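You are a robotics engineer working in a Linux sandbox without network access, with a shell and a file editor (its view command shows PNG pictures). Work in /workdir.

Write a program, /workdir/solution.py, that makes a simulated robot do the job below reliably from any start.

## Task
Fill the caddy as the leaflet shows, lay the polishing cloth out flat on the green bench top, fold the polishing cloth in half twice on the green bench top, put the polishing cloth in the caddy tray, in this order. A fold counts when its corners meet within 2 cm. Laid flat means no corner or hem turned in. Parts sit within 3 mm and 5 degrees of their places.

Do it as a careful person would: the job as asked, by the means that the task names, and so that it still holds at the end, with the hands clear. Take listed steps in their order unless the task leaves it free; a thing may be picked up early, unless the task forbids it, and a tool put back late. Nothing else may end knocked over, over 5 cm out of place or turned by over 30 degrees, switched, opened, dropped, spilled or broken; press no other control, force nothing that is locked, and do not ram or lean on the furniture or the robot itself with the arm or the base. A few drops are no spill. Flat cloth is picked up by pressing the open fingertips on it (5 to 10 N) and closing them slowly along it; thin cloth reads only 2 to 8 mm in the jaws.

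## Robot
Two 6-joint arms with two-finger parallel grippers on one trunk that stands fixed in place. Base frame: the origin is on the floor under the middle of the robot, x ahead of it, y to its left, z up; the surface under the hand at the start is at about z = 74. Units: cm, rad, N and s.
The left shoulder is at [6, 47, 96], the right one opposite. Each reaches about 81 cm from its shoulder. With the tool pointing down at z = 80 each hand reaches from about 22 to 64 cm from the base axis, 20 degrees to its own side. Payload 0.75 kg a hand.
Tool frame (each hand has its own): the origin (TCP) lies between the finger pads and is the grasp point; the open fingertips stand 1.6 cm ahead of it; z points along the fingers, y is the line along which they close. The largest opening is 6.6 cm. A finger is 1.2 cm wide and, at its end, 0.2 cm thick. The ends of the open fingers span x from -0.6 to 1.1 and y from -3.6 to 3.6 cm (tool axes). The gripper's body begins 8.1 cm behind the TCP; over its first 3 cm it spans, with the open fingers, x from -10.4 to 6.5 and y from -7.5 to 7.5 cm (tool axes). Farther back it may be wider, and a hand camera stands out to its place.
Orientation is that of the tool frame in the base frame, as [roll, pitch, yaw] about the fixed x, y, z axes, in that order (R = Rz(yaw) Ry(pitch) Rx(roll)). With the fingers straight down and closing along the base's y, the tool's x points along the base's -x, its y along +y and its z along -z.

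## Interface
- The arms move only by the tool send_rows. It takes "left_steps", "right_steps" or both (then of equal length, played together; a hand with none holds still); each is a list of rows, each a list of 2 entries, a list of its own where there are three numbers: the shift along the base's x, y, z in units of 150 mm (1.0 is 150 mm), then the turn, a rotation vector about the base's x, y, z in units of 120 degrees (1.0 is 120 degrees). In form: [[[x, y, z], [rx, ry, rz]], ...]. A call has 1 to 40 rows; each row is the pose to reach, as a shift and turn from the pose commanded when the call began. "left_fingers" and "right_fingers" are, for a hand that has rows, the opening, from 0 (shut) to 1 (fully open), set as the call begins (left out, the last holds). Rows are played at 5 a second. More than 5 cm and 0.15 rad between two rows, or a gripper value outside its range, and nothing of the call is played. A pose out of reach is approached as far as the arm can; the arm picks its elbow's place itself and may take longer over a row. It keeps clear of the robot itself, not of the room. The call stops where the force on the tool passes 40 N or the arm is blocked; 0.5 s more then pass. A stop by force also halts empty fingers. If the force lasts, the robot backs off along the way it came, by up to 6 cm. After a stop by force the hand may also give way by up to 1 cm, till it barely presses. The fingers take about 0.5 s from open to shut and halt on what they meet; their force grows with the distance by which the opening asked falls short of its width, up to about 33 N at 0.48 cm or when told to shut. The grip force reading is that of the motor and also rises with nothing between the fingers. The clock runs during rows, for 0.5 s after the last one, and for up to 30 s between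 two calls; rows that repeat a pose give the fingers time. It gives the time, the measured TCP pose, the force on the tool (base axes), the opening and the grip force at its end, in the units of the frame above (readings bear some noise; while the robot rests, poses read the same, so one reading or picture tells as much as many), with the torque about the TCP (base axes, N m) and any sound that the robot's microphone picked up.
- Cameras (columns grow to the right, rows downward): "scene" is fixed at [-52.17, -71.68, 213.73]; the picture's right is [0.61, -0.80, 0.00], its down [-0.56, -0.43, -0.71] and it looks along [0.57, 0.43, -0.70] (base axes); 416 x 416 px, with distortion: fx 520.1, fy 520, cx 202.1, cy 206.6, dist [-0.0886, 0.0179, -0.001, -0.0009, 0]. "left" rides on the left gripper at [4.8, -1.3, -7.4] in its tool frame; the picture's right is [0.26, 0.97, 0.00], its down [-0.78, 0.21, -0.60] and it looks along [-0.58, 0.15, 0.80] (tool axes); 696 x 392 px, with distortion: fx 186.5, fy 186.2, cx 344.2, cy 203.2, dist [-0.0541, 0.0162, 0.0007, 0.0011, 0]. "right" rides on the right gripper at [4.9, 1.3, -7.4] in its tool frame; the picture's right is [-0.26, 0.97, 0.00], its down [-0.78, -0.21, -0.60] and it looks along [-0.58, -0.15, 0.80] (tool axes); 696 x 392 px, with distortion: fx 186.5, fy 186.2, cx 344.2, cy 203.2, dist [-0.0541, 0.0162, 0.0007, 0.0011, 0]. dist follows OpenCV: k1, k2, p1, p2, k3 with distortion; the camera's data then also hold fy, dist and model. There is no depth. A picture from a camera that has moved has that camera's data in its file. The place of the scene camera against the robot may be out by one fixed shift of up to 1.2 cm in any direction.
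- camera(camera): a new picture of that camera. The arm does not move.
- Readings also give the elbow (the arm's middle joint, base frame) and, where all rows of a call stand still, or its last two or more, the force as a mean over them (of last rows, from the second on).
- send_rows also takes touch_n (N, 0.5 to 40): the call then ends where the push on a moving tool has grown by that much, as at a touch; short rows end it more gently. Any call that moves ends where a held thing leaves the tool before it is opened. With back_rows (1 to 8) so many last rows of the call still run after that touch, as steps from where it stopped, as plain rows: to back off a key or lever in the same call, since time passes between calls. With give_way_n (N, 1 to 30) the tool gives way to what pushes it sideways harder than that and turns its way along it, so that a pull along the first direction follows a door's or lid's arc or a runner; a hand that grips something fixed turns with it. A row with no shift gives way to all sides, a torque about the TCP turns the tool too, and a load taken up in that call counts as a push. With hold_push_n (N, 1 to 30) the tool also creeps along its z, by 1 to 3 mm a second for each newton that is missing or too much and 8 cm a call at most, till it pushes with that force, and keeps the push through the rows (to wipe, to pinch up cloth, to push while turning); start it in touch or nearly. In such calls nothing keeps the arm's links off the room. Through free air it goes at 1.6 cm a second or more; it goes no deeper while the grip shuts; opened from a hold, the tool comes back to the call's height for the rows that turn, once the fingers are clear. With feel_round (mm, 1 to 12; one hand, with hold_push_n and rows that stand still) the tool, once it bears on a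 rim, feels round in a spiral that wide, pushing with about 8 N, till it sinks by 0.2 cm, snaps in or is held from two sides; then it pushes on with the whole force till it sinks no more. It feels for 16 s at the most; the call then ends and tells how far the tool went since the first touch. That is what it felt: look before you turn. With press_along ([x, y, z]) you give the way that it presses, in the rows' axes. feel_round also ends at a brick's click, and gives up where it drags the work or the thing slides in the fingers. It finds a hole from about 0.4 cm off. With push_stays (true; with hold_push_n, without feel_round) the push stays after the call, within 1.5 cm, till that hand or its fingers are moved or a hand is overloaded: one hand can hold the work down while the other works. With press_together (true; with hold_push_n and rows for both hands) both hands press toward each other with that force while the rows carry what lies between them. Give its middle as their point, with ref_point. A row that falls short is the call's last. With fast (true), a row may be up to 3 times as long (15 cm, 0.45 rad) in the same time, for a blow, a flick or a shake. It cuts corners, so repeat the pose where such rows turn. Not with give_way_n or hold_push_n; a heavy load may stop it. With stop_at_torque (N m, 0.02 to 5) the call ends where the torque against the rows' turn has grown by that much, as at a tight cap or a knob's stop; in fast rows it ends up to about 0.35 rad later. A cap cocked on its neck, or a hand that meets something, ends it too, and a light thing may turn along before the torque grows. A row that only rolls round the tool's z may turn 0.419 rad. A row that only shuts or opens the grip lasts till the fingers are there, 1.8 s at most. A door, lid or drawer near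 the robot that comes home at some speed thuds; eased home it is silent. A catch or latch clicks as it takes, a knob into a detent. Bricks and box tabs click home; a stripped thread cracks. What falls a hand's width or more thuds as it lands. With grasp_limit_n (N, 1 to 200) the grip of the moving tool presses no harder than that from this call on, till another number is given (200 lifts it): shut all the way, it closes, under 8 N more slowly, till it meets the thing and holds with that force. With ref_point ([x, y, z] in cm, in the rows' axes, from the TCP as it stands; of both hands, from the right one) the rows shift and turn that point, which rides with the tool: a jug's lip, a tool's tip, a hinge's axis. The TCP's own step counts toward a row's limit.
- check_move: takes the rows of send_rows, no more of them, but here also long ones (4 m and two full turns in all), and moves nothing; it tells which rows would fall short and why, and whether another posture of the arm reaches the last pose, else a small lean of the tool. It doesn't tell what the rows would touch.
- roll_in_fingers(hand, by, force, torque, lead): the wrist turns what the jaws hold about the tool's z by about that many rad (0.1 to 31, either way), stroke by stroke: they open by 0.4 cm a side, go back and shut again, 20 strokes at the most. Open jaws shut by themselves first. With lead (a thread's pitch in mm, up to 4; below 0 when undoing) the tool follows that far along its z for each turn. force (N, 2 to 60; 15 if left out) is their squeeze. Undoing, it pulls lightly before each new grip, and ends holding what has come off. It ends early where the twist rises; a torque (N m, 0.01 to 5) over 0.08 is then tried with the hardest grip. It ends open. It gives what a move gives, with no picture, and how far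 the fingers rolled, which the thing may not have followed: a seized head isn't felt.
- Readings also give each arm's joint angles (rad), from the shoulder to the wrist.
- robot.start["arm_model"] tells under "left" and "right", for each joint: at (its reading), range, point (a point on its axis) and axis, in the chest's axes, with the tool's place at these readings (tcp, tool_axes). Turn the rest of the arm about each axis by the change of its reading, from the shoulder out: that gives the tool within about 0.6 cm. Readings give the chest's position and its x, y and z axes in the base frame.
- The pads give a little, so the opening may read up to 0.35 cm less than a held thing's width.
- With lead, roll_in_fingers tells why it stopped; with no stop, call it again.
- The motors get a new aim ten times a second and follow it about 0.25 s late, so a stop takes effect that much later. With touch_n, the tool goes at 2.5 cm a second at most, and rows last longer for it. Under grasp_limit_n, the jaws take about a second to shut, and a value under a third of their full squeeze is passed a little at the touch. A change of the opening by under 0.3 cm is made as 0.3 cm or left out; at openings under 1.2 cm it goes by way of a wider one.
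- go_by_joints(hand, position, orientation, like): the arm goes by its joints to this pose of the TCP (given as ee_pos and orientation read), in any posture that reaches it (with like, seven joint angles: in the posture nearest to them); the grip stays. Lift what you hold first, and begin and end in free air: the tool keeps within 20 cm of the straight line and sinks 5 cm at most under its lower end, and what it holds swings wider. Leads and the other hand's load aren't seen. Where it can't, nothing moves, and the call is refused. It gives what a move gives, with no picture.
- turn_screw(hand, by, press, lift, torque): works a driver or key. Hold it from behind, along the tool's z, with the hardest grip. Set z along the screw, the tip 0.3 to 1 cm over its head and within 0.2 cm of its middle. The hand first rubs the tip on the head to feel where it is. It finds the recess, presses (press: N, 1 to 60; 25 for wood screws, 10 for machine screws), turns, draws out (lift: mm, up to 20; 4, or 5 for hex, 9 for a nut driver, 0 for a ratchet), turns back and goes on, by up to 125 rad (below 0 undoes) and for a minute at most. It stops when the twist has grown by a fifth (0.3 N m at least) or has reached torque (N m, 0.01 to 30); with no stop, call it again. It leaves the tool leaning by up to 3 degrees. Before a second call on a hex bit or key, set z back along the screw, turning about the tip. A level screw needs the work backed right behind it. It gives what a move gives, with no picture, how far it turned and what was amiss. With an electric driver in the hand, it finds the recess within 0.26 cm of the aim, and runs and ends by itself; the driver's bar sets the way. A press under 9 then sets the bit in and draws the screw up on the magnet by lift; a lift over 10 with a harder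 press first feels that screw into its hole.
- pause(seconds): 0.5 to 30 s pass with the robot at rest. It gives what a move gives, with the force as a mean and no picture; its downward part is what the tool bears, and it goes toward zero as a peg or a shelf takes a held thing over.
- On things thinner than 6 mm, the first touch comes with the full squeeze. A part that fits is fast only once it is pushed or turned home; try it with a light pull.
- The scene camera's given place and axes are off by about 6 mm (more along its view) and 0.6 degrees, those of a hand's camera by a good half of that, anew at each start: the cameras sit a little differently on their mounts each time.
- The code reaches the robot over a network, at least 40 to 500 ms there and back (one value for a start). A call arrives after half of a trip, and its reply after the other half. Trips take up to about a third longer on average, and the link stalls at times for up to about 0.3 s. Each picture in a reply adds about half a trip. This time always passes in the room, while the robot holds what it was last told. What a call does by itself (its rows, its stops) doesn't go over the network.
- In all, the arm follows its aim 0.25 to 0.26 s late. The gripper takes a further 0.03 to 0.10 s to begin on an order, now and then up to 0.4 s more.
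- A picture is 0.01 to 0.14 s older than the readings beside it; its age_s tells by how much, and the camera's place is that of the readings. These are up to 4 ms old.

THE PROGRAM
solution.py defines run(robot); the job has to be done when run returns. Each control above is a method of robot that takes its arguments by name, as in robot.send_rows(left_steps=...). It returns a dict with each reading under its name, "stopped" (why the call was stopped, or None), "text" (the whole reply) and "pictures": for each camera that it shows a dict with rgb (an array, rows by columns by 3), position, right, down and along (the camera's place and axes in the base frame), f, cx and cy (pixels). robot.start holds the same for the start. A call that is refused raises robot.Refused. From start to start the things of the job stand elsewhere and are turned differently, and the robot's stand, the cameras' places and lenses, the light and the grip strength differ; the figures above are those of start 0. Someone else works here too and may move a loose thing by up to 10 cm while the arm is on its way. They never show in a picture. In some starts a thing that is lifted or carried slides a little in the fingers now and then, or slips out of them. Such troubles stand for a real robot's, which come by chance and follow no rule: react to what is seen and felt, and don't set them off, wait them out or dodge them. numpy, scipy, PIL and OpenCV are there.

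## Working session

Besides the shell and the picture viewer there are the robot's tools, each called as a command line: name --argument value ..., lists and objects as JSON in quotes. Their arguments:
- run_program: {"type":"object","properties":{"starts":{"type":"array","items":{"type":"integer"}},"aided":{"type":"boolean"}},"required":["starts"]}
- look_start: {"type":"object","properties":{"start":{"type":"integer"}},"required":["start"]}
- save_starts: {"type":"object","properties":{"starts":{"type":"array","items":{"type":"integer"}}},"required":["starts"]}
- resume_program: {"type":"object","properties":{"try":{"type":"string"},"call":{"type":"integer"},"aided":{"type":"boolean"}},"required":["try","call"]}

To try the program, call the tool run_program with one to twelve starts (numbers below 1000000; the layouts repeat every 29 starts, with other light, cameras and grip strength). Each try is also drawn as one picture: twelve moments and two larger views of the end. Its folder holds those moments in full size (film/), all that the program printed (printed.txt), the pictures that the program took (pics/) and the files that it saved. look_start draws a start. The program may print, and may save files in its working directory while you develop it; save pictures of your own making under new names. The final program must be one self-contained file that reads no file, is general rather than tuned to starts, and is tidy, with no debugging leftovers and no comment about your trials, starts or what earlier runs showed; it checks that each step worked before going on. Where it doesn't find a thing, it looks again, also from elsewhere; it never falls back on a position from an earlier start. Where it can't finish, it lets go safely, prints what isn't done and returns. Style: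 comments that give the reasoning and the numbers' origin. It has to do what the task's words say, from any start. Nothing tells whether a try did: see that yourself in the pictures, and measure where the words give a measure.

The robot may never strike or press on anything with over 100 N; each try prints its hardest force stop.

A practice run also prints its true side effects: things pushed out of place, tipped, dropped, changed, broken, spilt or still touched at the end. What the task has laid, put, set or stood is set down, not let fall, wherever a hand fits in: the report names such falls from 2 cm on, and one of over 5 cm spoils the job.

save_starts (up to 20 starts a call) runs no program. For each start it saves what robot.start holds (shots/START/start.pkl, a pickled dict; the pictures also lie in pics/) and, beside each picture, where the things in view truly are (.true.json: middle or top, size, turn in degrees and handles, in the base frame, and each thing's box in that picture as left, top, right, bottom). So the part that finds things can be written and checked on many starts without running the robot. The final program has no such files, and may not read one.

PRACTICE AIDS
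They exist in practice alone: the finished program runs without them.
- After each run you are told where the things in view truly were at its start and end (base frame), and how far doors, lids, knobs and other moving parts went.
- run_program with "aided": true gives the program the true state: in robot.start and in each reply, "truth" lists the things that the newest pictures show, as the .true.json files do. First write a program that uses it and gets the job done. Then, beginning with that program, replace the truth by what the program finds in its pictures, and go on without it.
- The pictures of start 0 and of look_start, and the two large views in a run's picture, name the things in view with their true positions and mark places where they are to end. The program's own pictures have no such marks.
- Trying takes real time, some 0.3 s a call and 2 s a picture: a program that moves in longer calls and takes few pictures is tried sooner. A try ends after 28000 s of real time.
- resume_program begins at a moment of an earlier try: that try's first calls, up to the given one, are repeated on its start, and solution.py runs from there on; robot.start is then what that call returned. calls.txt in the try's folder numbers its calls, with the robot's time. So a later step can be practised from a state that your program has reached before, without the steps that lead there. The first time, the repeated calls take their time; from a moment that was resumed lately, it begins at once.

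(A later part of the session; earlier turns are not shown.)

```bash
cd /workdir; cat src/g_work.py src/e_scene.py src/dbg.py; cat tmp/mock6.py tmp/mock7.py
```

```text
# ---------------------------------------------------------------- getting to know the workplace

# Views as the point looked at (from the caddy's middle), the distance, the heading (degrees off
# the bearing from the shoulder), the tilt and the roll. Those of the caddy differ in every joint,
# so that the calibration can tell the joints' errors apart.
CADDY_VIEWS = {
    "left": [((4, 0), 26, 0, 10, 0), ((4, 0), 22, 0, 28, 60), ((8, 0), 17, 0, 20, -70),
             ((4, 0), 22, -69, 25, 0), ((4, 0), 22, 57, 25, 0)],
    "right": [((4, 0), 38, 0, 50, 0), ((4, 0), 34, -17, 48, 60), ((4, 0), 34, 11, 48, -60)]}
BOARD_VIEWS = [((16, 16), 24, 12, 18, 0), ((10, 22), 23, -63, 25, 0), ((-9, 22), 23, -78, 15, 0),
               ((-9, 22), 23, 90, 20, 0), ((8, 24), 23, 65, 25, 0)]
WIDER_VIEWS = [((14, 38), 24, 30, 22, 0), ((-4, 42), 24, 0, 15, 0), ((-4, 40), 24, -70, 22, 0),
               ((20, 4), 22, 20, 30, 0), ((14, -20), 28, 0, 42, 0), ((-6, -22), 26, 0, 35, 0),
               ((-12, 4), 22, 60, 15, 0)]
ABOVE_ALL = BENCH_Z + 17              # the TCP is clear of every bottle at this height


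class Workplace:
    """The rig, and what its cameras have found out about the arms and the bench."""

    def __init__(self, robot):
        self.rig = Rig(robot)
        self.left, self.right = self.rig.arms
        self.scene = None

    def go(self, arm, pose, opening=None, load=None, speed=20.0):
        """Move through free air to the pose; load is the bottle in the hand."""
        balls = hand_balls(max(arm.width, opening or 0))
        if load:
            balls = np.vstack([balls, load.balls()])
        poses = self.scene.route(arm, pose, balls, load) if self.scene else [pose]
        stopped = self.rig.swing(arm, *poses, opening=opening, speed=speed, hold=2)
        if stopped and norm(arm.pose[0] - pose[0]) > 1.5:
            raise Trouble(f"the {arm.name} hand was stopped on its way: {stopped}")

    def park(self, arm):
        """Bring a hand up and to its own side, out of the other's way."""
        self.go(arm, (arm.shoulder + [30, 8 * arm.side, 4], tool(0.25 * arm.side)))

    def views(self, arm, table):
        """The pictures from those of a table's views that the arm reaches, one at a time."""
        for (dx, dy), distance, turn, tilt, roll in table:
            target = at_height(self.scene.caddy[:2] + [dx, dy], BENCH_Z + 2)
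            pose = aimed(target, distance, arm.bearing(target) + np.radians(turn), tilt, roll)
            if arm.reaches(pose):
                self.go(arm, pose, opening=0, speed=24)
                yield self.rig.look(arm)

    def find_caddy(self):
        """The caddy's rough place, from the first pictures and as many more as it takes."""
        pictures = self.rig.robot.start["pictures"]
        views = [View(pictures["scene"])] + [View(pictures[arm.name], arm) for arm in self.rig.arms]
        self.park(self.right)
        for y, enough in ((None, 0.75), (22, 0.55), (5, 0.5), (45, 0.3)):
            if y:
                self.go(self.left, aimed([45, y, BENCH_Z], 30, self.left.bearing([45, y, 0]), 12), opening=0)
                views.append(self.rig.look(self.left))
            place, score = match_caddy(views)
            if score > enough:
                return place
        raise Trouble("the caddy was not found")

    def get_acquainted(self):
        """Find the caddy, calibrate both arms on it, then find the bottles."""
        self.scene = Scene(self.rig.arms, self.find_caddy())
        calibration = Calibration(self.rig.arms, self.scene.caddy)
        views = self.calibrate(self.left, calibration) + list(self.views(self.left, BOARD_VIEWS))
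        self.park(self.left)
        self.calibrate(self.right, calibration)
        self.park(self.right)
        for view in views:
            view.refresh()
        self.find_bottles(views)

    def calibrate(self, arm, calibration):
        views, used = [], 0
        for view in self.views(arm, CADDY_VIEWS[arm.name] * 2):
            views.append(view)
            used += calibration.add(view)
            self.scene.caddy = calibration.place
            if used == len(CADDY_VIEWS[arm.name]):
                break
        if used < 2:
            raise Trouble(f"the {arm.name} camera didn't make out the caddy")
        return views

    def caddy_in(self, view, reaches, spread):
        """The caddy's origin and rotation as this view shows them, and how many edge points fit."""
        (p, axes), _, count = register(view, self.scene.caddy, reaches, spread, self.scene.known())
        rot = view.pose[1] @ axes.T
        say("  count", count)
        return view.pose[0] - rot @ p, rot, count

    def look_again(self):
        """Find everything anew, after something has turned out not to be where it was."""
        scene = self.scene
        views = list(self.views(self.left, CADDY_VIEWS["left"][:1]))
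        scene.caddy = match_caddy(views + [self.rig.look()])[0]
        views += self.views(self.left, CADDY_VIEWS["left"][1:])
        scene.caddy = match_caddy(views)[0]
        for bottle in scene.bottles:
            bottle.base = scene.hole(bottle) if bottle.seated else None
        poses = [self.caddy_in(view, (8, 5, 3, 2.5), (1.0, 0.03)) for view in views]
        places = [[*p[:2], heading(rot[:, 0])] for p, rot, count in poses if count >= 35]
        if not places:
            raise Trouble("the caddy was not found again")
        scene.caddy = np.median(places, axis=0)
        self.find_bottles(views + list(self.views(self.left, BOARD_VIEWS)))

    def find_bottles(self, views):
        """Find the bottles in the views, with more views and farther afield if one is missing."""
        scene = self.scene
        scene.find_furniture(views)
        for bottle in scene.bottles:
            bottle.base, bottle.axis = scene.hole(bottle), UP
            bottle.seated = bottle.seated and bottle.sits_in_hole(views)
            bottle.base = bottle.base if bottle.seated else None
        for span, least in (((-16, 45), 0.5), ((-42, 60), 0.3)):
            # The white stick is the hardest to tell, so the others are ruled out first.
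            missing = sorted((b for b in scene.bottles if b.base is None), key=lambda b: b.colour is None)
            if missing and least < 0.5:
                views = views + list(self.views(self.left, WIDER_VIEWS))
            for bottle in missing:
                if bottle.search(views, np.arange(20, 80, 0.9), scene.caddy[1] + np.arange(*span, 0.9)) < least:
                    bottle.base = None
                else:
                    bottle.straighten()


# ---------------------------------------------------------------- what stands in the way

BOARD_HALF, BOARD_TOP = np.array([16.0, 5.0]), 1.2
LEAFLET_HALF, LEAFLET_HEIGHT, LEAFLET_DEPTH = 21.0, 26.5, 13.4      # an A3 sheet leaning back


def hand_balls(opening):
    """The hand as balls in tool axes: rows of x, y, z and radius."""
    balls = []
    for z in (TIP, 0.8, 0.0, -1.0, -2.2, -3.5, -5.0, -6.5):        # the fingers' wedges
        back = TIP - z
        xs = np.linspace(-0.6 - 0.195 * back, min(0.9 + 0.3 * back, 2.9), 3)
        balls += [(x, side * (opening / 2 + y), z, 0.0) for x in xs for side in (1, -1)
                  for y in (0.0, min(0.25 + 0.37 * back, 2.6))]
    # The body as the robot's description gives it, the camera's housing and the wrist.
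    balls += [(x, y, -8.7, 1.0) for x in np.linspace(-9.8, 5.9, 9) for y in np.linspace(-6.9, 6.9, 8)]
    balls += [(x, y, -11.0, 1.0) for x in (-9.8, 5.9) for y in np.linspace(-6.9, 6.9, 8)]
    balls += [(5.8, y, -7.0, 1.2) for y in (-3.0, -1.0, 1.0, 3.0)]
    return np.array(balls + [(0, 0, z, 4.5) for z in (-13, -17, -21)])


class Scene:
    """Where the caddy, the board, the leaflet and the bottles are, and how to keep clear of them."""

    def __init__(self, arms, caddy):
        self.arms, self.caddy = arms, caddy
        self.board = self.leaflet = self.front = None
        self.bottles = [Bottle(name, self) for name in BOTTLES]

    def find_furniture(self, views):
        """Find the bench's front edge, the board beside the caddy and the leaflet behind it."""
        xs, ys = np.arange(10, 95, 0.5), self.caddy[1] + np.arange(-45, 60, 0.5)

        def board(x, y):
            outside = np.maximum(np.abs(x) - BOARD_HALF[0], np.abs(y) - BOARD_HALF[1])
            return outside < 0, 2.0 * ((outside > 0.3) & (outside < 2))

        def leaflet(x, y):
            within = np.abs(y) < LEAFLET_HALF
            return (within & (x > 0.2) & (x < 1.8),
                    within & (x < -0.2) & (x > -1.8) | ~within & (np.abs(y) < 24) & (np.abs(x + 0.5) < 1.5))

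        def paper(view):
            return ramp(view.sat, 0.3, 0.22) * ramp(view.val, 140, 170) * (1 - view.bench()), view.bench()

        votes = votes_from_above(views, lambda view: (wood(view), view.bench()), xs, ys, BENCH_Z + BOARD_TOP)
        votes[0][self.caddy_distance(grid(xs, ys, BENCH_Z)) < 0.5] = -1
        place, score = match_shape(votes, xs, ys, board, 20, np.radians(np.arange(-44, 45, 2)))
        self.board = place if score > 0.8 else None
        votes = votes_from_above(views, paper, xs, ys, BENCH_Z)
        # The front edge is where the green begins.
        green = np.tanh(votes[1][xs < self.caddy[0]] / 2).mean(1)
        self.front = xs[np.cumsum(green + 0.2).argmin()] + 0.25
        place, score = match_shape([np.tanh(v / 2) for v in votes], xs, ys, leaflet, 25,
                                   np.radians(np.arange(-44, 45, 2)))
        self.leaflet = place if score > 0.25 else None

    def caddy_distance(self, points):
        origin, rot = caddy_pose(self.caddy)
        p = (points - origin) @ rot
        whole = box_distance(np.concatenate([np.abs(p[..., :2]) - CADDY_HALF, p[..., 2:] - CADDY_TOP], -1))
        inner = CADDY_HALF - CADDY_WALL
        in_tray = np.minimum.reduce([p[..., 0] + inner[0], BLOCK_X - p[..., 0], inner[1] - np.abs(p[..., 1])])
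        over_tray = np.minimum(np.hypot(in_tray, np.maximum(p[..., 2] - CADDY_TOP, 0)), p[..., 2] - CADDY_FLOOR)
        return np.where(in_tray > 0, over_tray, whole)

    def hole(self, bottle):
        """Where the bottle's base belongs."""
        return in_caddy(self.caddy, (HOLE_X, HOLES[bottle.name][0], CADDY_FLOOR))

    def move_caddy(self, place):
        self.caddy = place
        for bottle in self.bottles:
            if bottle.seated:
                bottle.base = self.hole(bottle)

    def known(self, but=None):
        return [b for b in self.bottles if b is not but and b.base is not None]

    def distance(self, points, skip=None, caddy=True):
        """From points to the nearest thing, with one bottle left out."""
        out = [points[..., 2] - BENCH_Z] + ([self.caddy_distance(points)] if caddy else [])
        for arm in self.arms:         # the robot's platform and the arms' feet, from the pictures
            p = points - arm.shoulder
            out += [box_distance(np.stack([p[..., 0] - 11.5, p[..., 2] + 12.5], -1)),
                    box_distance(np.stack([norm(p[..., :2]) - 8.5, p[..., 2] - 4.0], -1))]
        if self.board is not None:
            p = (points - at_height(self.board, BENCH_Z)) @ rot_z(self.board[2])
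            out.append(box_distance(np.concatenate(
                [np.abs(p[..., :2]) - BOARD_HALF - 0.15, p[..., 2:] - BOARD_TOP], -1)))
        if self.leaflet is not None:
            x, y, z = np.moveaxis((points - at_height(self.leaflet, BENCH_Z)) @ rot_z(self.leaflet[2]), -1, 0)
            front = (z * LEAFLET_DEPTH - x * LEAFLET_HEIGHT) / np.hypot(LEAFLET_DEPTH, LEAFLET_HEIGHT)
            out.append(box_distance(np.stack([front, np.abs(y) - LEAFLET_HALF - 0.5, z - LEAFLET_HEIGHT], -1)))
        out += [bottle.distance(points) for bottle in self.known(skip)]
        return np.minimum.reduce(out)

    def clearance(self, poses, balls, skip=None):
        """For each tool pose, the least gap between the balls that ride on it and the scene."""
        points = np.array([p + balls[:, :3] @ rot.T for p, rot in poses])
        return (self.distance(points, skip) - balls[:, 3]).min(1)

    def uncovered(self, view, but):
        """1 for the pixels that show neither the fingers nor a known bottle other than but."""
        mask = view.free.copy()
        for bottle in self.known(but):
            pixels = view.project(bottle.rims())
            if pixels.min() > -9e3:
                cv2.fillConvexPoly(mask, cv2.convexHull(pixels.astype(np.int32)), 0)
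        return mask

    @staticmethod
    def raised(arm, pose, height):
        """The pose so much higher, and nearer as far as need be: higher up the arm reaches less far."""
        p = pose[0] + UP * height
        for _ in range(15):
            if arm.reaches((p, pose[1])):
                break
            p = p - flat(arm.bearing(p))
        return p, pose[1]

    def route(self, arm, goal, balls, skip=None):
        """Poses that lead the arm to the goal clear of things: straight if so, else over them."""
        ends = min(self.clearance([arm.pose, goal], balls, skip).min(), 1.5)
        best = (-np.inf, [goal])
        for first, last in ((0, 0), (0, 4), (4, 0), (4, 4), (9, 4), (4, 9), (9, 9), (14, 9), (14, 14), (19, 19)):
            poses = [self.raised(arm, pose, height)
                     for pose, height in ((arm.pose, first), (goal, last)) if height] + [goal]
            try:
                path = np.array([arm.angles] + arm.swing(*poses, speed=8))
            except Trouble:
                continue
            gaps = self.clearance([arm.forward(q) for q in path], balls, skip)
            # Near the ends the gap can't be wider than it is there; on the way it should be 2 cm.
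            way = np.array([arm.forward(q)[0] for q in path])
            away = np.minimum(norm(way - way[0]), norm(way - way[-1]))
            short = (gaps - np.minimum(2.0, ends - 0.25 + 0.3 * away)).min()
            if short >= 0:
                return poses
            best = max(best, (short, poses), key=lambda b: b[0])
        return best[1]
import pickle, time
RANGE=[[-3.05433,3.05433],[-1.81514,1.22173],[0,0],[0.03491,3.10669],[-3.05433,3.05433],[-1.8326,2.19911],[-3.05433,3.05433]]
MODEL={'left':{'point':[0,[6,47,0]],'range':RANGE},'right':{'point':[0,[6,-47,0]],'range':RANGE}}
class Spy:
    """development only: logs every call"""
    def __init__(s,robot): s._r=robot; s.start=dict(robot.start); s.start.setdefault('arm_model',MODEL); s.start.setdefault('chest position',[0,0,96]); s.Refused=robot.Refused; s.log=[]; s.last=robot.start; s.t=0; s.n=0
    def __getattr__(s,name):
        f=getattr(s._r,name)
        def call(**k):
            r=f(**k); s.last=r; s.t=r.get('time_s',s.t)
            d={a:b for a,b in r.items() if a!='pictures'}; d.update(call=name,args=k,n=len(s.log)+1)
            if name=='camera': d['pic']={a:b for a,b in r['pictures'][k['camera']].items() if a!='rgb'}
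            s.log.append(d); s.n=len(s.log); return r
        return call
< truncated lines 287-322 >
...f"T{(C-[0,0,74]).round(1).tolist()} open {t['lies_open']} top {t['top_z']}".replace(', ',',')
def true_tip(f,p):
    C,t=true_corners(f)
    if C is None: return ''
    i=norm((C-p)[:,:2]).argmin(); return f"c{i} {(p-C[i])[:2].round(1).tolist()}"
def dump(f,O,tag):
    """top view of a survey"""
    half,sc=25,6; m=np.array([45,f.edge-17]); n=2*half*sc; a=half-np.arange(n)/sc
    cells=grid(m[0]+a,m[1]+a,74.1); im=np.zeros((n,n,3),np.float32)
    for v in O.views[::-1]:
        u=v.project(cells); k=sample(v.free,u)>.99; im[k]=sample(v.rgb,u)[k]
    px=lambda p:(int((m[1]+half-p[1])*sc),int((m[0]+half-p[0])*sc))
    for p,h in zip(O.points[::3],O.hidden[::3]): cv2.circle(im,px(p),0,(255,0,0) if h else (0,0,255))
    for d,t,i,_ in O.corners()[:5]: cv2.putText(im,f'{d:.1f}',px(t-1.5*i),0,.4,(0,0,0))
    C=true_corners(f)[0]
    for k,c in enumerate([] if C is None else C): cv2.circle(im,px(c),3+k,(255,0,255) if c[2]<74.4 else (255,255,255))
    cv2.putText(im,f'{START} {f.rig.robot.n} {tag}',(2,12),0,.45,(255,255,255))
    cv2.imwrite(f'top_{f.rig.robot.n:04d}.png',np.clip(im,0,255).astype(np.uint8)[...,::-1])
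import os
START=int(os.getcwd().split('start')[-1].split('_')[0]) if 'start' in os.getcwd() else 0
def true_near(f,arm):
    C,t=true_corners(f)
    if C is None: return ''
    p,R=arm.pose; i=norm(C-p).argmin(); return f"c{i} in tool {((C[i]-p)@R).round(1).tolist()}"
from mock import *
import mock, dev
src=open('/workdir/tmp/mock5.py').read(); exec(src[src.index('class M2'):src.index('for cy in map')])
for cy in map(int,[a for a in sys.argv[1:] if a[0]!='-']):
    print('=====',cy); m,w,F=setup(cy); e=F.edge
    def tri(*a): m.poly=poly((29,e-1),(29,e-41),(52,e-21))
    hooked(m,F,'lay_triangle',tri)
    def nxt(*a):
        if len(m.hang)>1: m.hang=m.hang[1:]
    hooked(m,F,'pass_on',nxt)
    for k,hang in enumerate(([37],[28,41])[:3*ALL]):
        m.hang=hang; m.poly=poly((47,cy-42),(40,cy-49),(38,cy-58),(50,cy-63),(56,cy-53),(53,cy-48))
        if k:
            tt=F.take_tip; n=[0]
            def take_tip(arm,h,z):
                n[0]+=1
                if n[0] in(1,2,4,5): F.go_round(arm,0); return False
                return tt(arm,h,z)
            F.take_tip=take_tip; tk=F.take
            def take(*a):
                p=tk(*a); F.right.width=.35; return p
            F.take=take
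        stage('open_out'); t=time.time(); O=F.look('x'); F.open_out(O); print('cpu',time.time()-t)
        if k: F.take=tk
    m.hang=None
    for v in['flat','turn'][:4*ALL]:
      for P in (poly((29,e-1),(29,e-32.5),(55,e-30),(55,e-3)),poly((35,e-5),(29.1,e-36),(55,e-37),(55,e-8)),poly((30,e+1),(37,e-29.5),(55,e-30),(55,e-1)))+((poly((34,e-1),(28,e-7),(24,e-32),(55,e-32),(55,e-2)),poly((30,e-12),(30,e-31),(55,e-32),(55,e-8))) if v=='turn' else ()):
        stage(v); m.poly=P; O=F.look('a')
        try: (F.turn_round if v=='turn' else F.lay_flat)(O,F.near_corners(O))
        except Trouble as t: print('TROUBLE',t); F.let_go()
    stage('fold1'); m.poly=rect(28.5,60,e,e-31.5); O=F.look('f'); F.fold_once(O); y=min(e-1,.5)
    for x,dy in((27,0),(28.5,-1.5)):
        stage('fold2'); m.poly=rect(x,x+31.5,y+dy,y+dy-15.3); O=F.look('1'); F.fold_again(O)
    for x in(30.5,32):
        stage('tray'); m.poly=rect(x,x+15.5,y,y-15.3); O=F.look('2'); F.put_in_tray(O); stage('end')
    if ALL:
      for arm in F.rig.arms:
        stage('let_go'); F.work.park(F.left); F.work.park(F.right); F.work.go(arm,(np.array([30,arm.side*3,100.]),tool(arm.bearing([30,0,0]),.3)),opening=.2); F.let_go()
from mock import *
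import mock,dev
QUIET[0]='-v' not in sys.argv
for f in('r','e19','y'): exec(open(f'/workdir/tmp/{f}.py').read(),dev.__dict__)
m,w,F=setup(19); polys=eval(sys.argv[1]); lk=F.look
def look(tag):
    m.poly=rect(*polys.pop(0)) if polys else m.poly; print('--',tag,round(m.t)); return lk(tag)
F.look=look
_say=dev.say
def say2(*a):
    if a[0]=='dragged': m.poly=rect(32,47.5,-.2,-15.6); dev.true_corners=lambda f:(poly((30,0),(30,0),(47.5,0),(47.5,0)),dict(lies_open=0,top_z=0))
    _say(*[x for x in a if not str(x).startswith('T[')])
dev.say=say2
dev.experiment(w,F)
```

```bash
cd /workdir; cat runs/032*/log.txt | cut -c1-330; sed -n 150,375p src/a_geom.py
```

```text
LOOK flat 9 297.2 3 1.0 [31.59, 31.32, 31.55, 31.05] 0.47 T[[60.4,-27.2,0.1],[59.8,3.6,0.3],[28.6,3.6,0.1],[28.8,-27.9,0.1]] open 0.98 top 75.0
  sighted right 11 [0.4, -0.4] [0.8, 0.0] -0.2 [0.9399999976158142, 0.949999988079071] [44.12, -26.43, 74.2] 0.0
  sighted left 13 [0.4, 0.2] [0.8, 0.0] 0.0 [0.9300000071525574, 0.9300000071525574] [44.21, 1.95, 74.2] 8.02
   level [0.54, -0.14]
   level [0.28, -0.25]
  pressed [[[0.15, -0.12, 0.1], 13.1], [[0.11, -0.09, 0.16], 11.9]]
  shut [[[0.32, -0.36, 0.16], 0.22, 19.9], [[0.19, -0.02, 0.16], 0.26, 9.1]]
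  up [0.22, 0.26] 323.1 T[[58.8,-26.7,0.1],[55.3,4.4,0.3],[30.5,3.5,0.1],[31.1,-28.0,0.1]] open 0.86 top 76.7
  hang 329.5 [0.0, 0.0] 28.58 T[[60.0,3.4,1.8],[29.0,4.0,4.1],[28.8,3.9,3.4],[60.2,3.2,1.3]] open 0.12 top 92.4
  laid T[[60.8,0.9,0.6],[29.6,-1.6,0.7],[29.7,0.1,0.5],[61.1,0.4,0.6]] open 0.47 top 77.4
LOOK fold1 30 351.7 2 0.5 [31.81, 14.92, 31.38, 15.97] 0.9 T[[60.5,-0.2,0.7],[29.2,-0.9,0.8],[29.3,0.5,0.5],[60.7,-0.6,0.6]] open 0.51 top 75.8
  q [1.05, 0.73, 1.6, 0.51, 0.48, 2.17] [1.05, 0.6, 1.59, 0.42, 0.6, 2.29] [[30.85, -1.96, 74.2], [26.85, -1.85, 74.2]]
  sight left [0.4, 0.2] 0.9800000190734863 [28.85, -1.91, 74.2] 25.78
  q [0.99, 0.49, 2.01, -0.12, 0.42, 2.6] [0.99, 0.34, 2.0, -0.08, 0.59, 2.56] [[32.05, -12.63, 74.2], [27.55, -12.87, 74.2]]
  sight right [0.4, -0.6] 0.9300000071525574 [29.8, -12.75, 74.2] 8.59
   level [1.1]
   level [0.2]
pinned [-4.0, 4.7, 9.2] [0.46, -1.04, 0.33] T[[60.5,-0.2,0.7],[29.6,-1.5,0.4],[29.6,0.1,0.8],[60.7,-0.6,0.6]] open 0.51 top 75.8
  down [[-0.62, 0.15, 4.51, 9.2]]
  step [[-0.41, 0.12, 3.55, 17.4]]
  step [[-0.43, 0.15, 2.52, 3.7]]
  step [[0.56, 0.14, 1.52, 13.5]]
  shut steps [[1.21, 0.28, 0.3, 9.0]] 383.8
peeled 11.33 [3.12, -6.95, 7.62] 0.22 [-2.3, 4.3, 8.8] 2.65 T[[60.2,-0.3,0.6],[29.8,-1.6,0.6],[29.5,-0.1,0.7],[60.6,-0.7,0.7]] open 0.45 top 82.3
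  step 2.81 0.0 [-1.6, -0.04, 0.52] 390.1 T[[60.2,-0.3,0.6],[29.5,-1.7,0.6],[29.3,-0.2,0.7],[60.6,-0.7,0.6]] open 0.45 top 82.3
  step 1.78 0.0 [-1.2, -0.1, 0.57] 391.6 T[[60.2,-0.3,0.6],[30.1,-1.5,1.5],[29.3,-0.2,0.8],[60.5,-0.7,0.7]] open 0.45 top 82.3
  step 0.26 19.9 [-0.95, -0.09, 0.59] 393.3 T[[59.6,-0.0,0.5],[31.0,-1.4,2.1],[31.1,-0.3,1.6],[60.4,-0.7,0.7]] open 0.44 top 82.3
lifted 0.26 0.22 T[[59.6,-0.0,0.5],[32.6,-1.4,6.4],[32.6,-0.3,6.0],[60.4,-0.7,0.7]] open 0.45 top 81.7
dragged T[[47.7,1.6,0.5],[22.6,-1.5,12.2],[22.7,-0.5,11.8],[48.5,0.9,0.7]] open 0.43 top 86.9
apex T[[47.6,1.6,0.5],[31.7,-1.9,12.6],[31.6,-1.0,12.3],[48.5,0.9,0.7]] open 0.33 top 87.0
far [48.92, 0.82, 74.0] [49.66, -14.87, 74.1]
laid [46.42, -1.48, 74.0] [46.19, -1.69, 74.91] T[[47.9,1.5,0.4],[45.7,-0.4,2.6],[45.7,0.6,2.2],[48.6,1.0,0.5]] open 0.26 top 77.0
released T[[48.8,1.5,0.5],[51.4,0.2,0.5],[49.6,1.2,1.8],[49.2,1.2,0.4]] open 0.26 top 75.9
LOOK fold2 76 426.6 1 0.26 [16.68, 15.94, 14.78, 16.03] 1.16 T[[48.8,1.5,0.5],[51.4,0.2,0.5],[49.6,1.2,1.8],[49.2,1.2,0.4]] open 0.26 top 75.9
  q [0.85, 0.57, 1.85, -0.02, 0.48, 2.28] [0.85, 0.43, 1.83, -0.01, 0.64, 2.27] [[39.29, -12.42, 74.2], [34.34, -13.13, 74.2]]
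  sight right [0.2, -0.4] 0.9100000262260437 [36.82, -12.78, 74.2] 8.59
  q [0.99, 0.74, 1.56, 0.19, 0.36, 2.41] [0.99, 0.62, 1.56, 0.15, 0.49, 2.47] [[38.55, -0.7, 74.2], [33.56, -1.01, 74.2]]
  sight left [0.2, 0.0] 0.9599999785423279 [36.05, -0.86, 74.2] 25.78
  down [[-0.45, 0.12, 5.0, 11.7], [-0.49, 0.18, 5.03, 11.9]]
  shoved [[0.08, 0.13, 5.0, 6.7], [1.19, 0.29, 4.96, 1.6]]
  shut shove [[2.7, 0.49, 0.81, 9.4], [3.65, 0.85, 0.85, 9.1]] 446.9
hanging 0.7 0.78 T[[48.0,-2.5,5.3],[50.7,-2.6,5.0],[50.2,-0.0,7.8],[47.6,-3.1,4.6]] open 0.08 top 95.2
  hang 455.8 [90.0, -90.0] 12.34 T[[49.5,24.8,9.0],[52.0,25.2,8.8],[52.1,27.1,12.1],[48.9,23.9,8.1]] open 0.09 top 98.2
laid T[[45.7,23.2,0.7],[46.6,22.1,1.3],[44.3,24.5,2.3],[44.2,21.5,0.7]] open 0.2 top 80.4
in tray T[[45.8,23.1,0.7],[46.7,22.0,1.3],[44.4,24.2,2.3],[44.2,21.4,0.7]] open 0.24 top 78.6
        self.lead = np.zeros(6)       # the side of its friction band on which each joint rests
        self.read(start)
        self.command = self.forward(self.q)
        self.goal = self.pose
        (p, rot), (eye, axes) = self.pose, given_pose(start["pictures"][name])
        self.eye = (rot.T @ (eye - p), rot.T @ axes)      # the camera's given place on the tool

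    def links(self, q):
        """Elbow, wrist, TCP and the tool's rotation at the joint angles q."""
        turn = -self.side
        rot = rot_z(turn * q[0]) @ rot_y(q[1])
        elbow = self.shoulder + rot @ UPPER_ARM
        rot = rot @ rot_y(q[2] - np.pi / 2)
        wrist = elbow + rot[:, 0] * FOREARM
        rot = rot @ rot_x(turn * q[3]) @ rot_y(q[4]) @ rot_x(turn * q[5])
        return elbow, wrist, wrist + rot[:, 0] * WRIST_TO_TCP, rot @ LINK_TO_TOOL

    def forward(self, q):
        return self.links(q)[2:]

    def camera(self, q):
        """The true pose of the hand's camera at the joint readings q."""
        p, rot = self.forward(q + self.offsets)
        return p + rot @ (self.eye[0] + self.mount[:3]), rot @ rot_of(self.mount[3:]) @ self.eye[1]

    def inverse(self, pose, like=None):
        """Joint angles for a pose, elbow up and the wrist nearest to like; None out of reach."""
        turn = -self.side
        w = pose[0] - pose[1][:, 2] * WRIST_TO_TCP - self.shoulder
        out, upper = np.hypot(w[0], w[1]), norm(UPPER_ARM)
        cosine = (upper ** 2 + w @ w - FOREARM ** 2) / (2 * upper * norm(w))
        if abs(cosine) > 1:
            return None
        rise = np.arctan2(w[2], out) + np.arccos(cosine)
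        fore = np.arctan2(w[2] - upper * np.sin(rise), out - upper * np.cos(rise))
        q1 = np.pi / 2 - np.arctan2(UPPER_ARM[0], UPPER_ARM[2]) - rise
        m = (rot_z(heading(w)) @ rot_y(-fore)).T @ pose[1] @ LINK_TO_TOOL.T
        q = np.array([turn * heading(w), q1, np.pi / 2 - fore - q1,
                      turn * np.arctan2(m[1, 0], -m[2, 0]), np.arccos(np.clip(m[0, 0], -1, 1)),
                      turn * np.arctan2(m[0, 1], m[0, 2])])
        flipped = np.r_[q[:3], wrap(q[3] + np.pi), -q[4], wrap(q[5] + np.pi)]
        if like is None:              # the forearm rolled as little as possible
            return q if abs(q[3]) <= np.pi / 2 else flipped
        return min((q, flipped), key=lambda c: np.abs(c - like).sum())

    def within_limits(self, q):
        """Whether joint angles keep 1 cm from the stretched arm, and a margin to the limits."""
        return q[2] > 0.55 and np.all(q > self.limits[:, 0] + 0.1) and np.all(q < self.limits[:, 1] - 0.1)

    def reaches(self, pose, like=None):
        q = self.inverse(pose, like)
        return q is not None and self.within_limits(q)

    def read(self, reply):
        value = lambda key: reply[self.name + "_" + key]
        self.q = np.delete(np.array(value("joint angles")), 2)
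        # The pose is read more finely than the angles are, so the angles are refined from it.
        fine = self.inverse((np.array(value("ee_pos")),
                             Rotation.from_euler("xyz", value("orientation")).as_matrix()), self.q)
        if fine is not None and np.abs(fine - self.q).max() < 0.006:
            self.q = fine
        self.width = value("gripper_width")
        self.grip = value("grip_force")
        self.force = np.array(value("force"))

    @property
    def angles(self):
        return self.q + self.offsets

    @property
    def pose(self):
        """Where the tool truly is, as far as the calibration knows."""
        return self.forward(self.angles)

    def bearing(self, point):
        return heading(point - self.shoulder)

    def line(self, *poses, speed=15.0):
        """Joint angles, one set a row, for straight moves through the poses at speed cm/s."""
        poses = [self.goal, *poses]
        spans = [max(norm(b[0] - a[0]) / (speed / 5), norm(vector_of(b[1] @ a[1].T)) / 0.11, 1e-6)
                 for a, b in zip(poses, poses[1:])]
        ends = np.r_[0, np.cumsum(spans)]
        path = []
        for t in eased(int(np.ceil(ends[-1] + 1.5)) if ends[-1] > 0.3 else 1) * ends[-1]:
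            i = min(np.searchsorted(ends, t, "right"), len(spans)) - 1
            path.append(blend(poses[i], poses[i + 1], (t - ends[i]) / spans[i]))
        return self.follow(path)

    def follow(self, poses):
        path, q = [], self.angles
        for pose in poses:
            q = self.inverse(pose, q)
            if q is None:
                raise Trouble(f"the {self.name} hand can't reach {np.round(pose[0])}")
            path.append(q)
        return path

    def swing(self, *poses, speed=18.0):
        """Like line, but straight in the joints: safe through the wrist's singular posture."""
        qs = [self.angles] + [self.inverse(pose) for pose in poses]
        if any(q is None for q in qs):
            raise Trouble(f"the {self.name} hand can't reach {np.round(poses[-1][0])}")
        dense = np.vstack([np.linspace(a, b, 20)[:-1] for a, b in zip(qs, qs[1:])] + [qs[-1]])
        way = [self.forward(q) for q in dense]
        ends = np.r_[0, np.cumsum([max(norm(b[0] - a[0]) / (speed / 5), np.abs(dq).max() / 0.2,
                                       norm(vector_of(b[1] @ a[1].T)) / 0.11, 1e-6)
                                   for a, b, dq in zip(way, way[1:], np.diff(dense, axis=0))])]
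        shares = eased(int(np.ceil(ends[-1] + 1.5))) * ends[-1]
        return list(np.array([np.interp(shares, ends, column) for column in dense.T]).T)

    def commands(self, path):
        """The poses to command for a path: each joint is led by its friction band."""
        out, before = [], self.angles
        for q in path:
            moving = np.abs(q - before) > 4e-4
            self.lead = np.where(moving, np.sign(q - before), self.lead)
            before = np.where(moving, q, before)
            out.append(self.forward(q - self.offsets + self.friction * self.lead))
        return out

    def resync(self):
        """Take the command to be what it must be if the arm rests freely where it is read."""
        self.command = self.forward(self.q + self.friction * self.lead)


class Rig:
    """The robot's calls, in true poses."""

    def __init__(self, robot):
        self.robot = robot
        self.left, self.right = Arm("left", robot.start), Arm("right", robot.start)
        self.arms = (self.left, self.right)

    def update(self, reply):
        for arm in self.arms:
            arm.read(reply)

    def play(self, paths, opening=None, hold=0, free=True, **options):
        """Play {arm: path} together and return why the robot stopped, or None.

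        opening is {arm: cm}; hold repeats the last row; free=False says that the hand may
        lean on something, so that where it rests tells nothing about its command.
        """
        count, columns = max(len(path) for path in paths.values()), []
        for arm, path in paths.items():
            path = np.array([arm.angles, *path])
            shares = np.linspace(0, len(path) - 1, count + 1)[1:]
            path = np.array([np.interp(shares, np.arange(len(path)), c) for c in path.T]).T
            columns.append(arm.commands(path))
            arm.goal = arm.forward(path[-1])
        rows = list(zip(*columns))
        rows += rows[-1:] * hold
        for arm, cm in (opening or {}).items():
            options[arm.name + "_fingers"] = float(np.clip(cm / MAX_OPENING, 0, 1))
        stopped, shortfalls = None, 0
        while rows and not stopped:
            rows = short_rows([arm.command for arm in paths], rows)
            for arm, chunk in zip(paths, zip(*rows[:40])):
                (p0, rot0), arm.command = arm.command, chunk[-1]
                options[arm.name + "_steps"] = [
                    [((p - p0) / 15).tolist(), (vector_of(rot @ rot0.T) / np.radians(120)).tolist()]
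                    for p, rot in chunk]
            reply = self.robot.send_rows(**options)
            self.update(reply)
            # Near the straight wrist a row may fall short, which ends its call; the way is taken
            # up from there.
            stopped, short = reply["stopped"], re.search(r"out of reach.*?row (\d+)", reply["text"])
            rows = rows[int(short[1]) if short else 40:]
            if short:
                say("  short", self.robot.n, reply["text"][short.end():].split("\n")[0], [a.q for a in paths])
                shortfalls += 1
                stopped = stopped or ("out of reach" if shortfalls > 3 or not rows else None)
                for arm in paths:
                    arm.resync()
        for arm in paths:
            if free or stopped:
                arm.resync()
            if stopped:
                arm.goal = arm.pose
        return stopped

    def look(self, arm=None):
        """A new picture from an arm's camera, or from the scene camera."""
        name = arm.name if arm else "scene"
        return View(self.robot.camera(camera=name)["pictures"][name], arm)

    def move(self, arm, *poses, speed=15.0, opening=None, **options):
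        return self.play({arm: arm.line(*poses, speed=speed)},
                         None if opening is None else {arm: opening}, **options)

    def swing(self, arm, *poses, speed=18.0, opening=None, **options):
        return self.play({arm: arm.swing(*poses, speed=speed)},
                         None if opening is None else {arm: opening}, **options)

    def jaws(self, arm, opening, rows=3, **options):
        """Open or shut the jaws with the command left as it is."""
        reply = self.robot.send_rows(**{
            arm.name + "_steps": [[[0, 0, 0], [0, 0, 0]]] * rows,
            arm.name + "_fingers": float(np.clip(opening / MAX_OPENING, 0, 1))}, **options)
        self.update(reply)

    def settle(self, arm, pose, tolerance=0.1, tries=4):
        """Correct the last millimetres, in free air, till the tool is at the pose."""
        for _ in range(tries):
            now = arm.pose
            if norm(now[0] - pose[0]) + 8 * norm(vector_of(now[1] @ pose[1].T)) < tolerance:
                break
            before, aim, lead = arm.angles, arm.follow([pose])[0], arm.lead
            aim = np.where(np.abs(aim - before) > 0.001, aim, before)
            if self.play({arm: [aim]}, hold=1):
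                break
            # A joint that turned round and went too far has less friction than was thought.
            over = (arm.angles - aim) * arm.lead * (arm.lead == -lead)
            arm.friction = np.clip(arm.friction - 0.3 * over, 0.2 * FRICTION, 1.4 * FRICTION)
            arm.resync()
        arm.goal = pose

    def shut(self, arm):
        """Shut the jaws and wait till they have come to rest."""
        self.jaws(arm, 0)
        for _ in range(8):
            before = arm.width
            self.jaws(arm, 0, rows=2)
            if before - arm.width < 0.03 and arm.grip > 6:
                break
```

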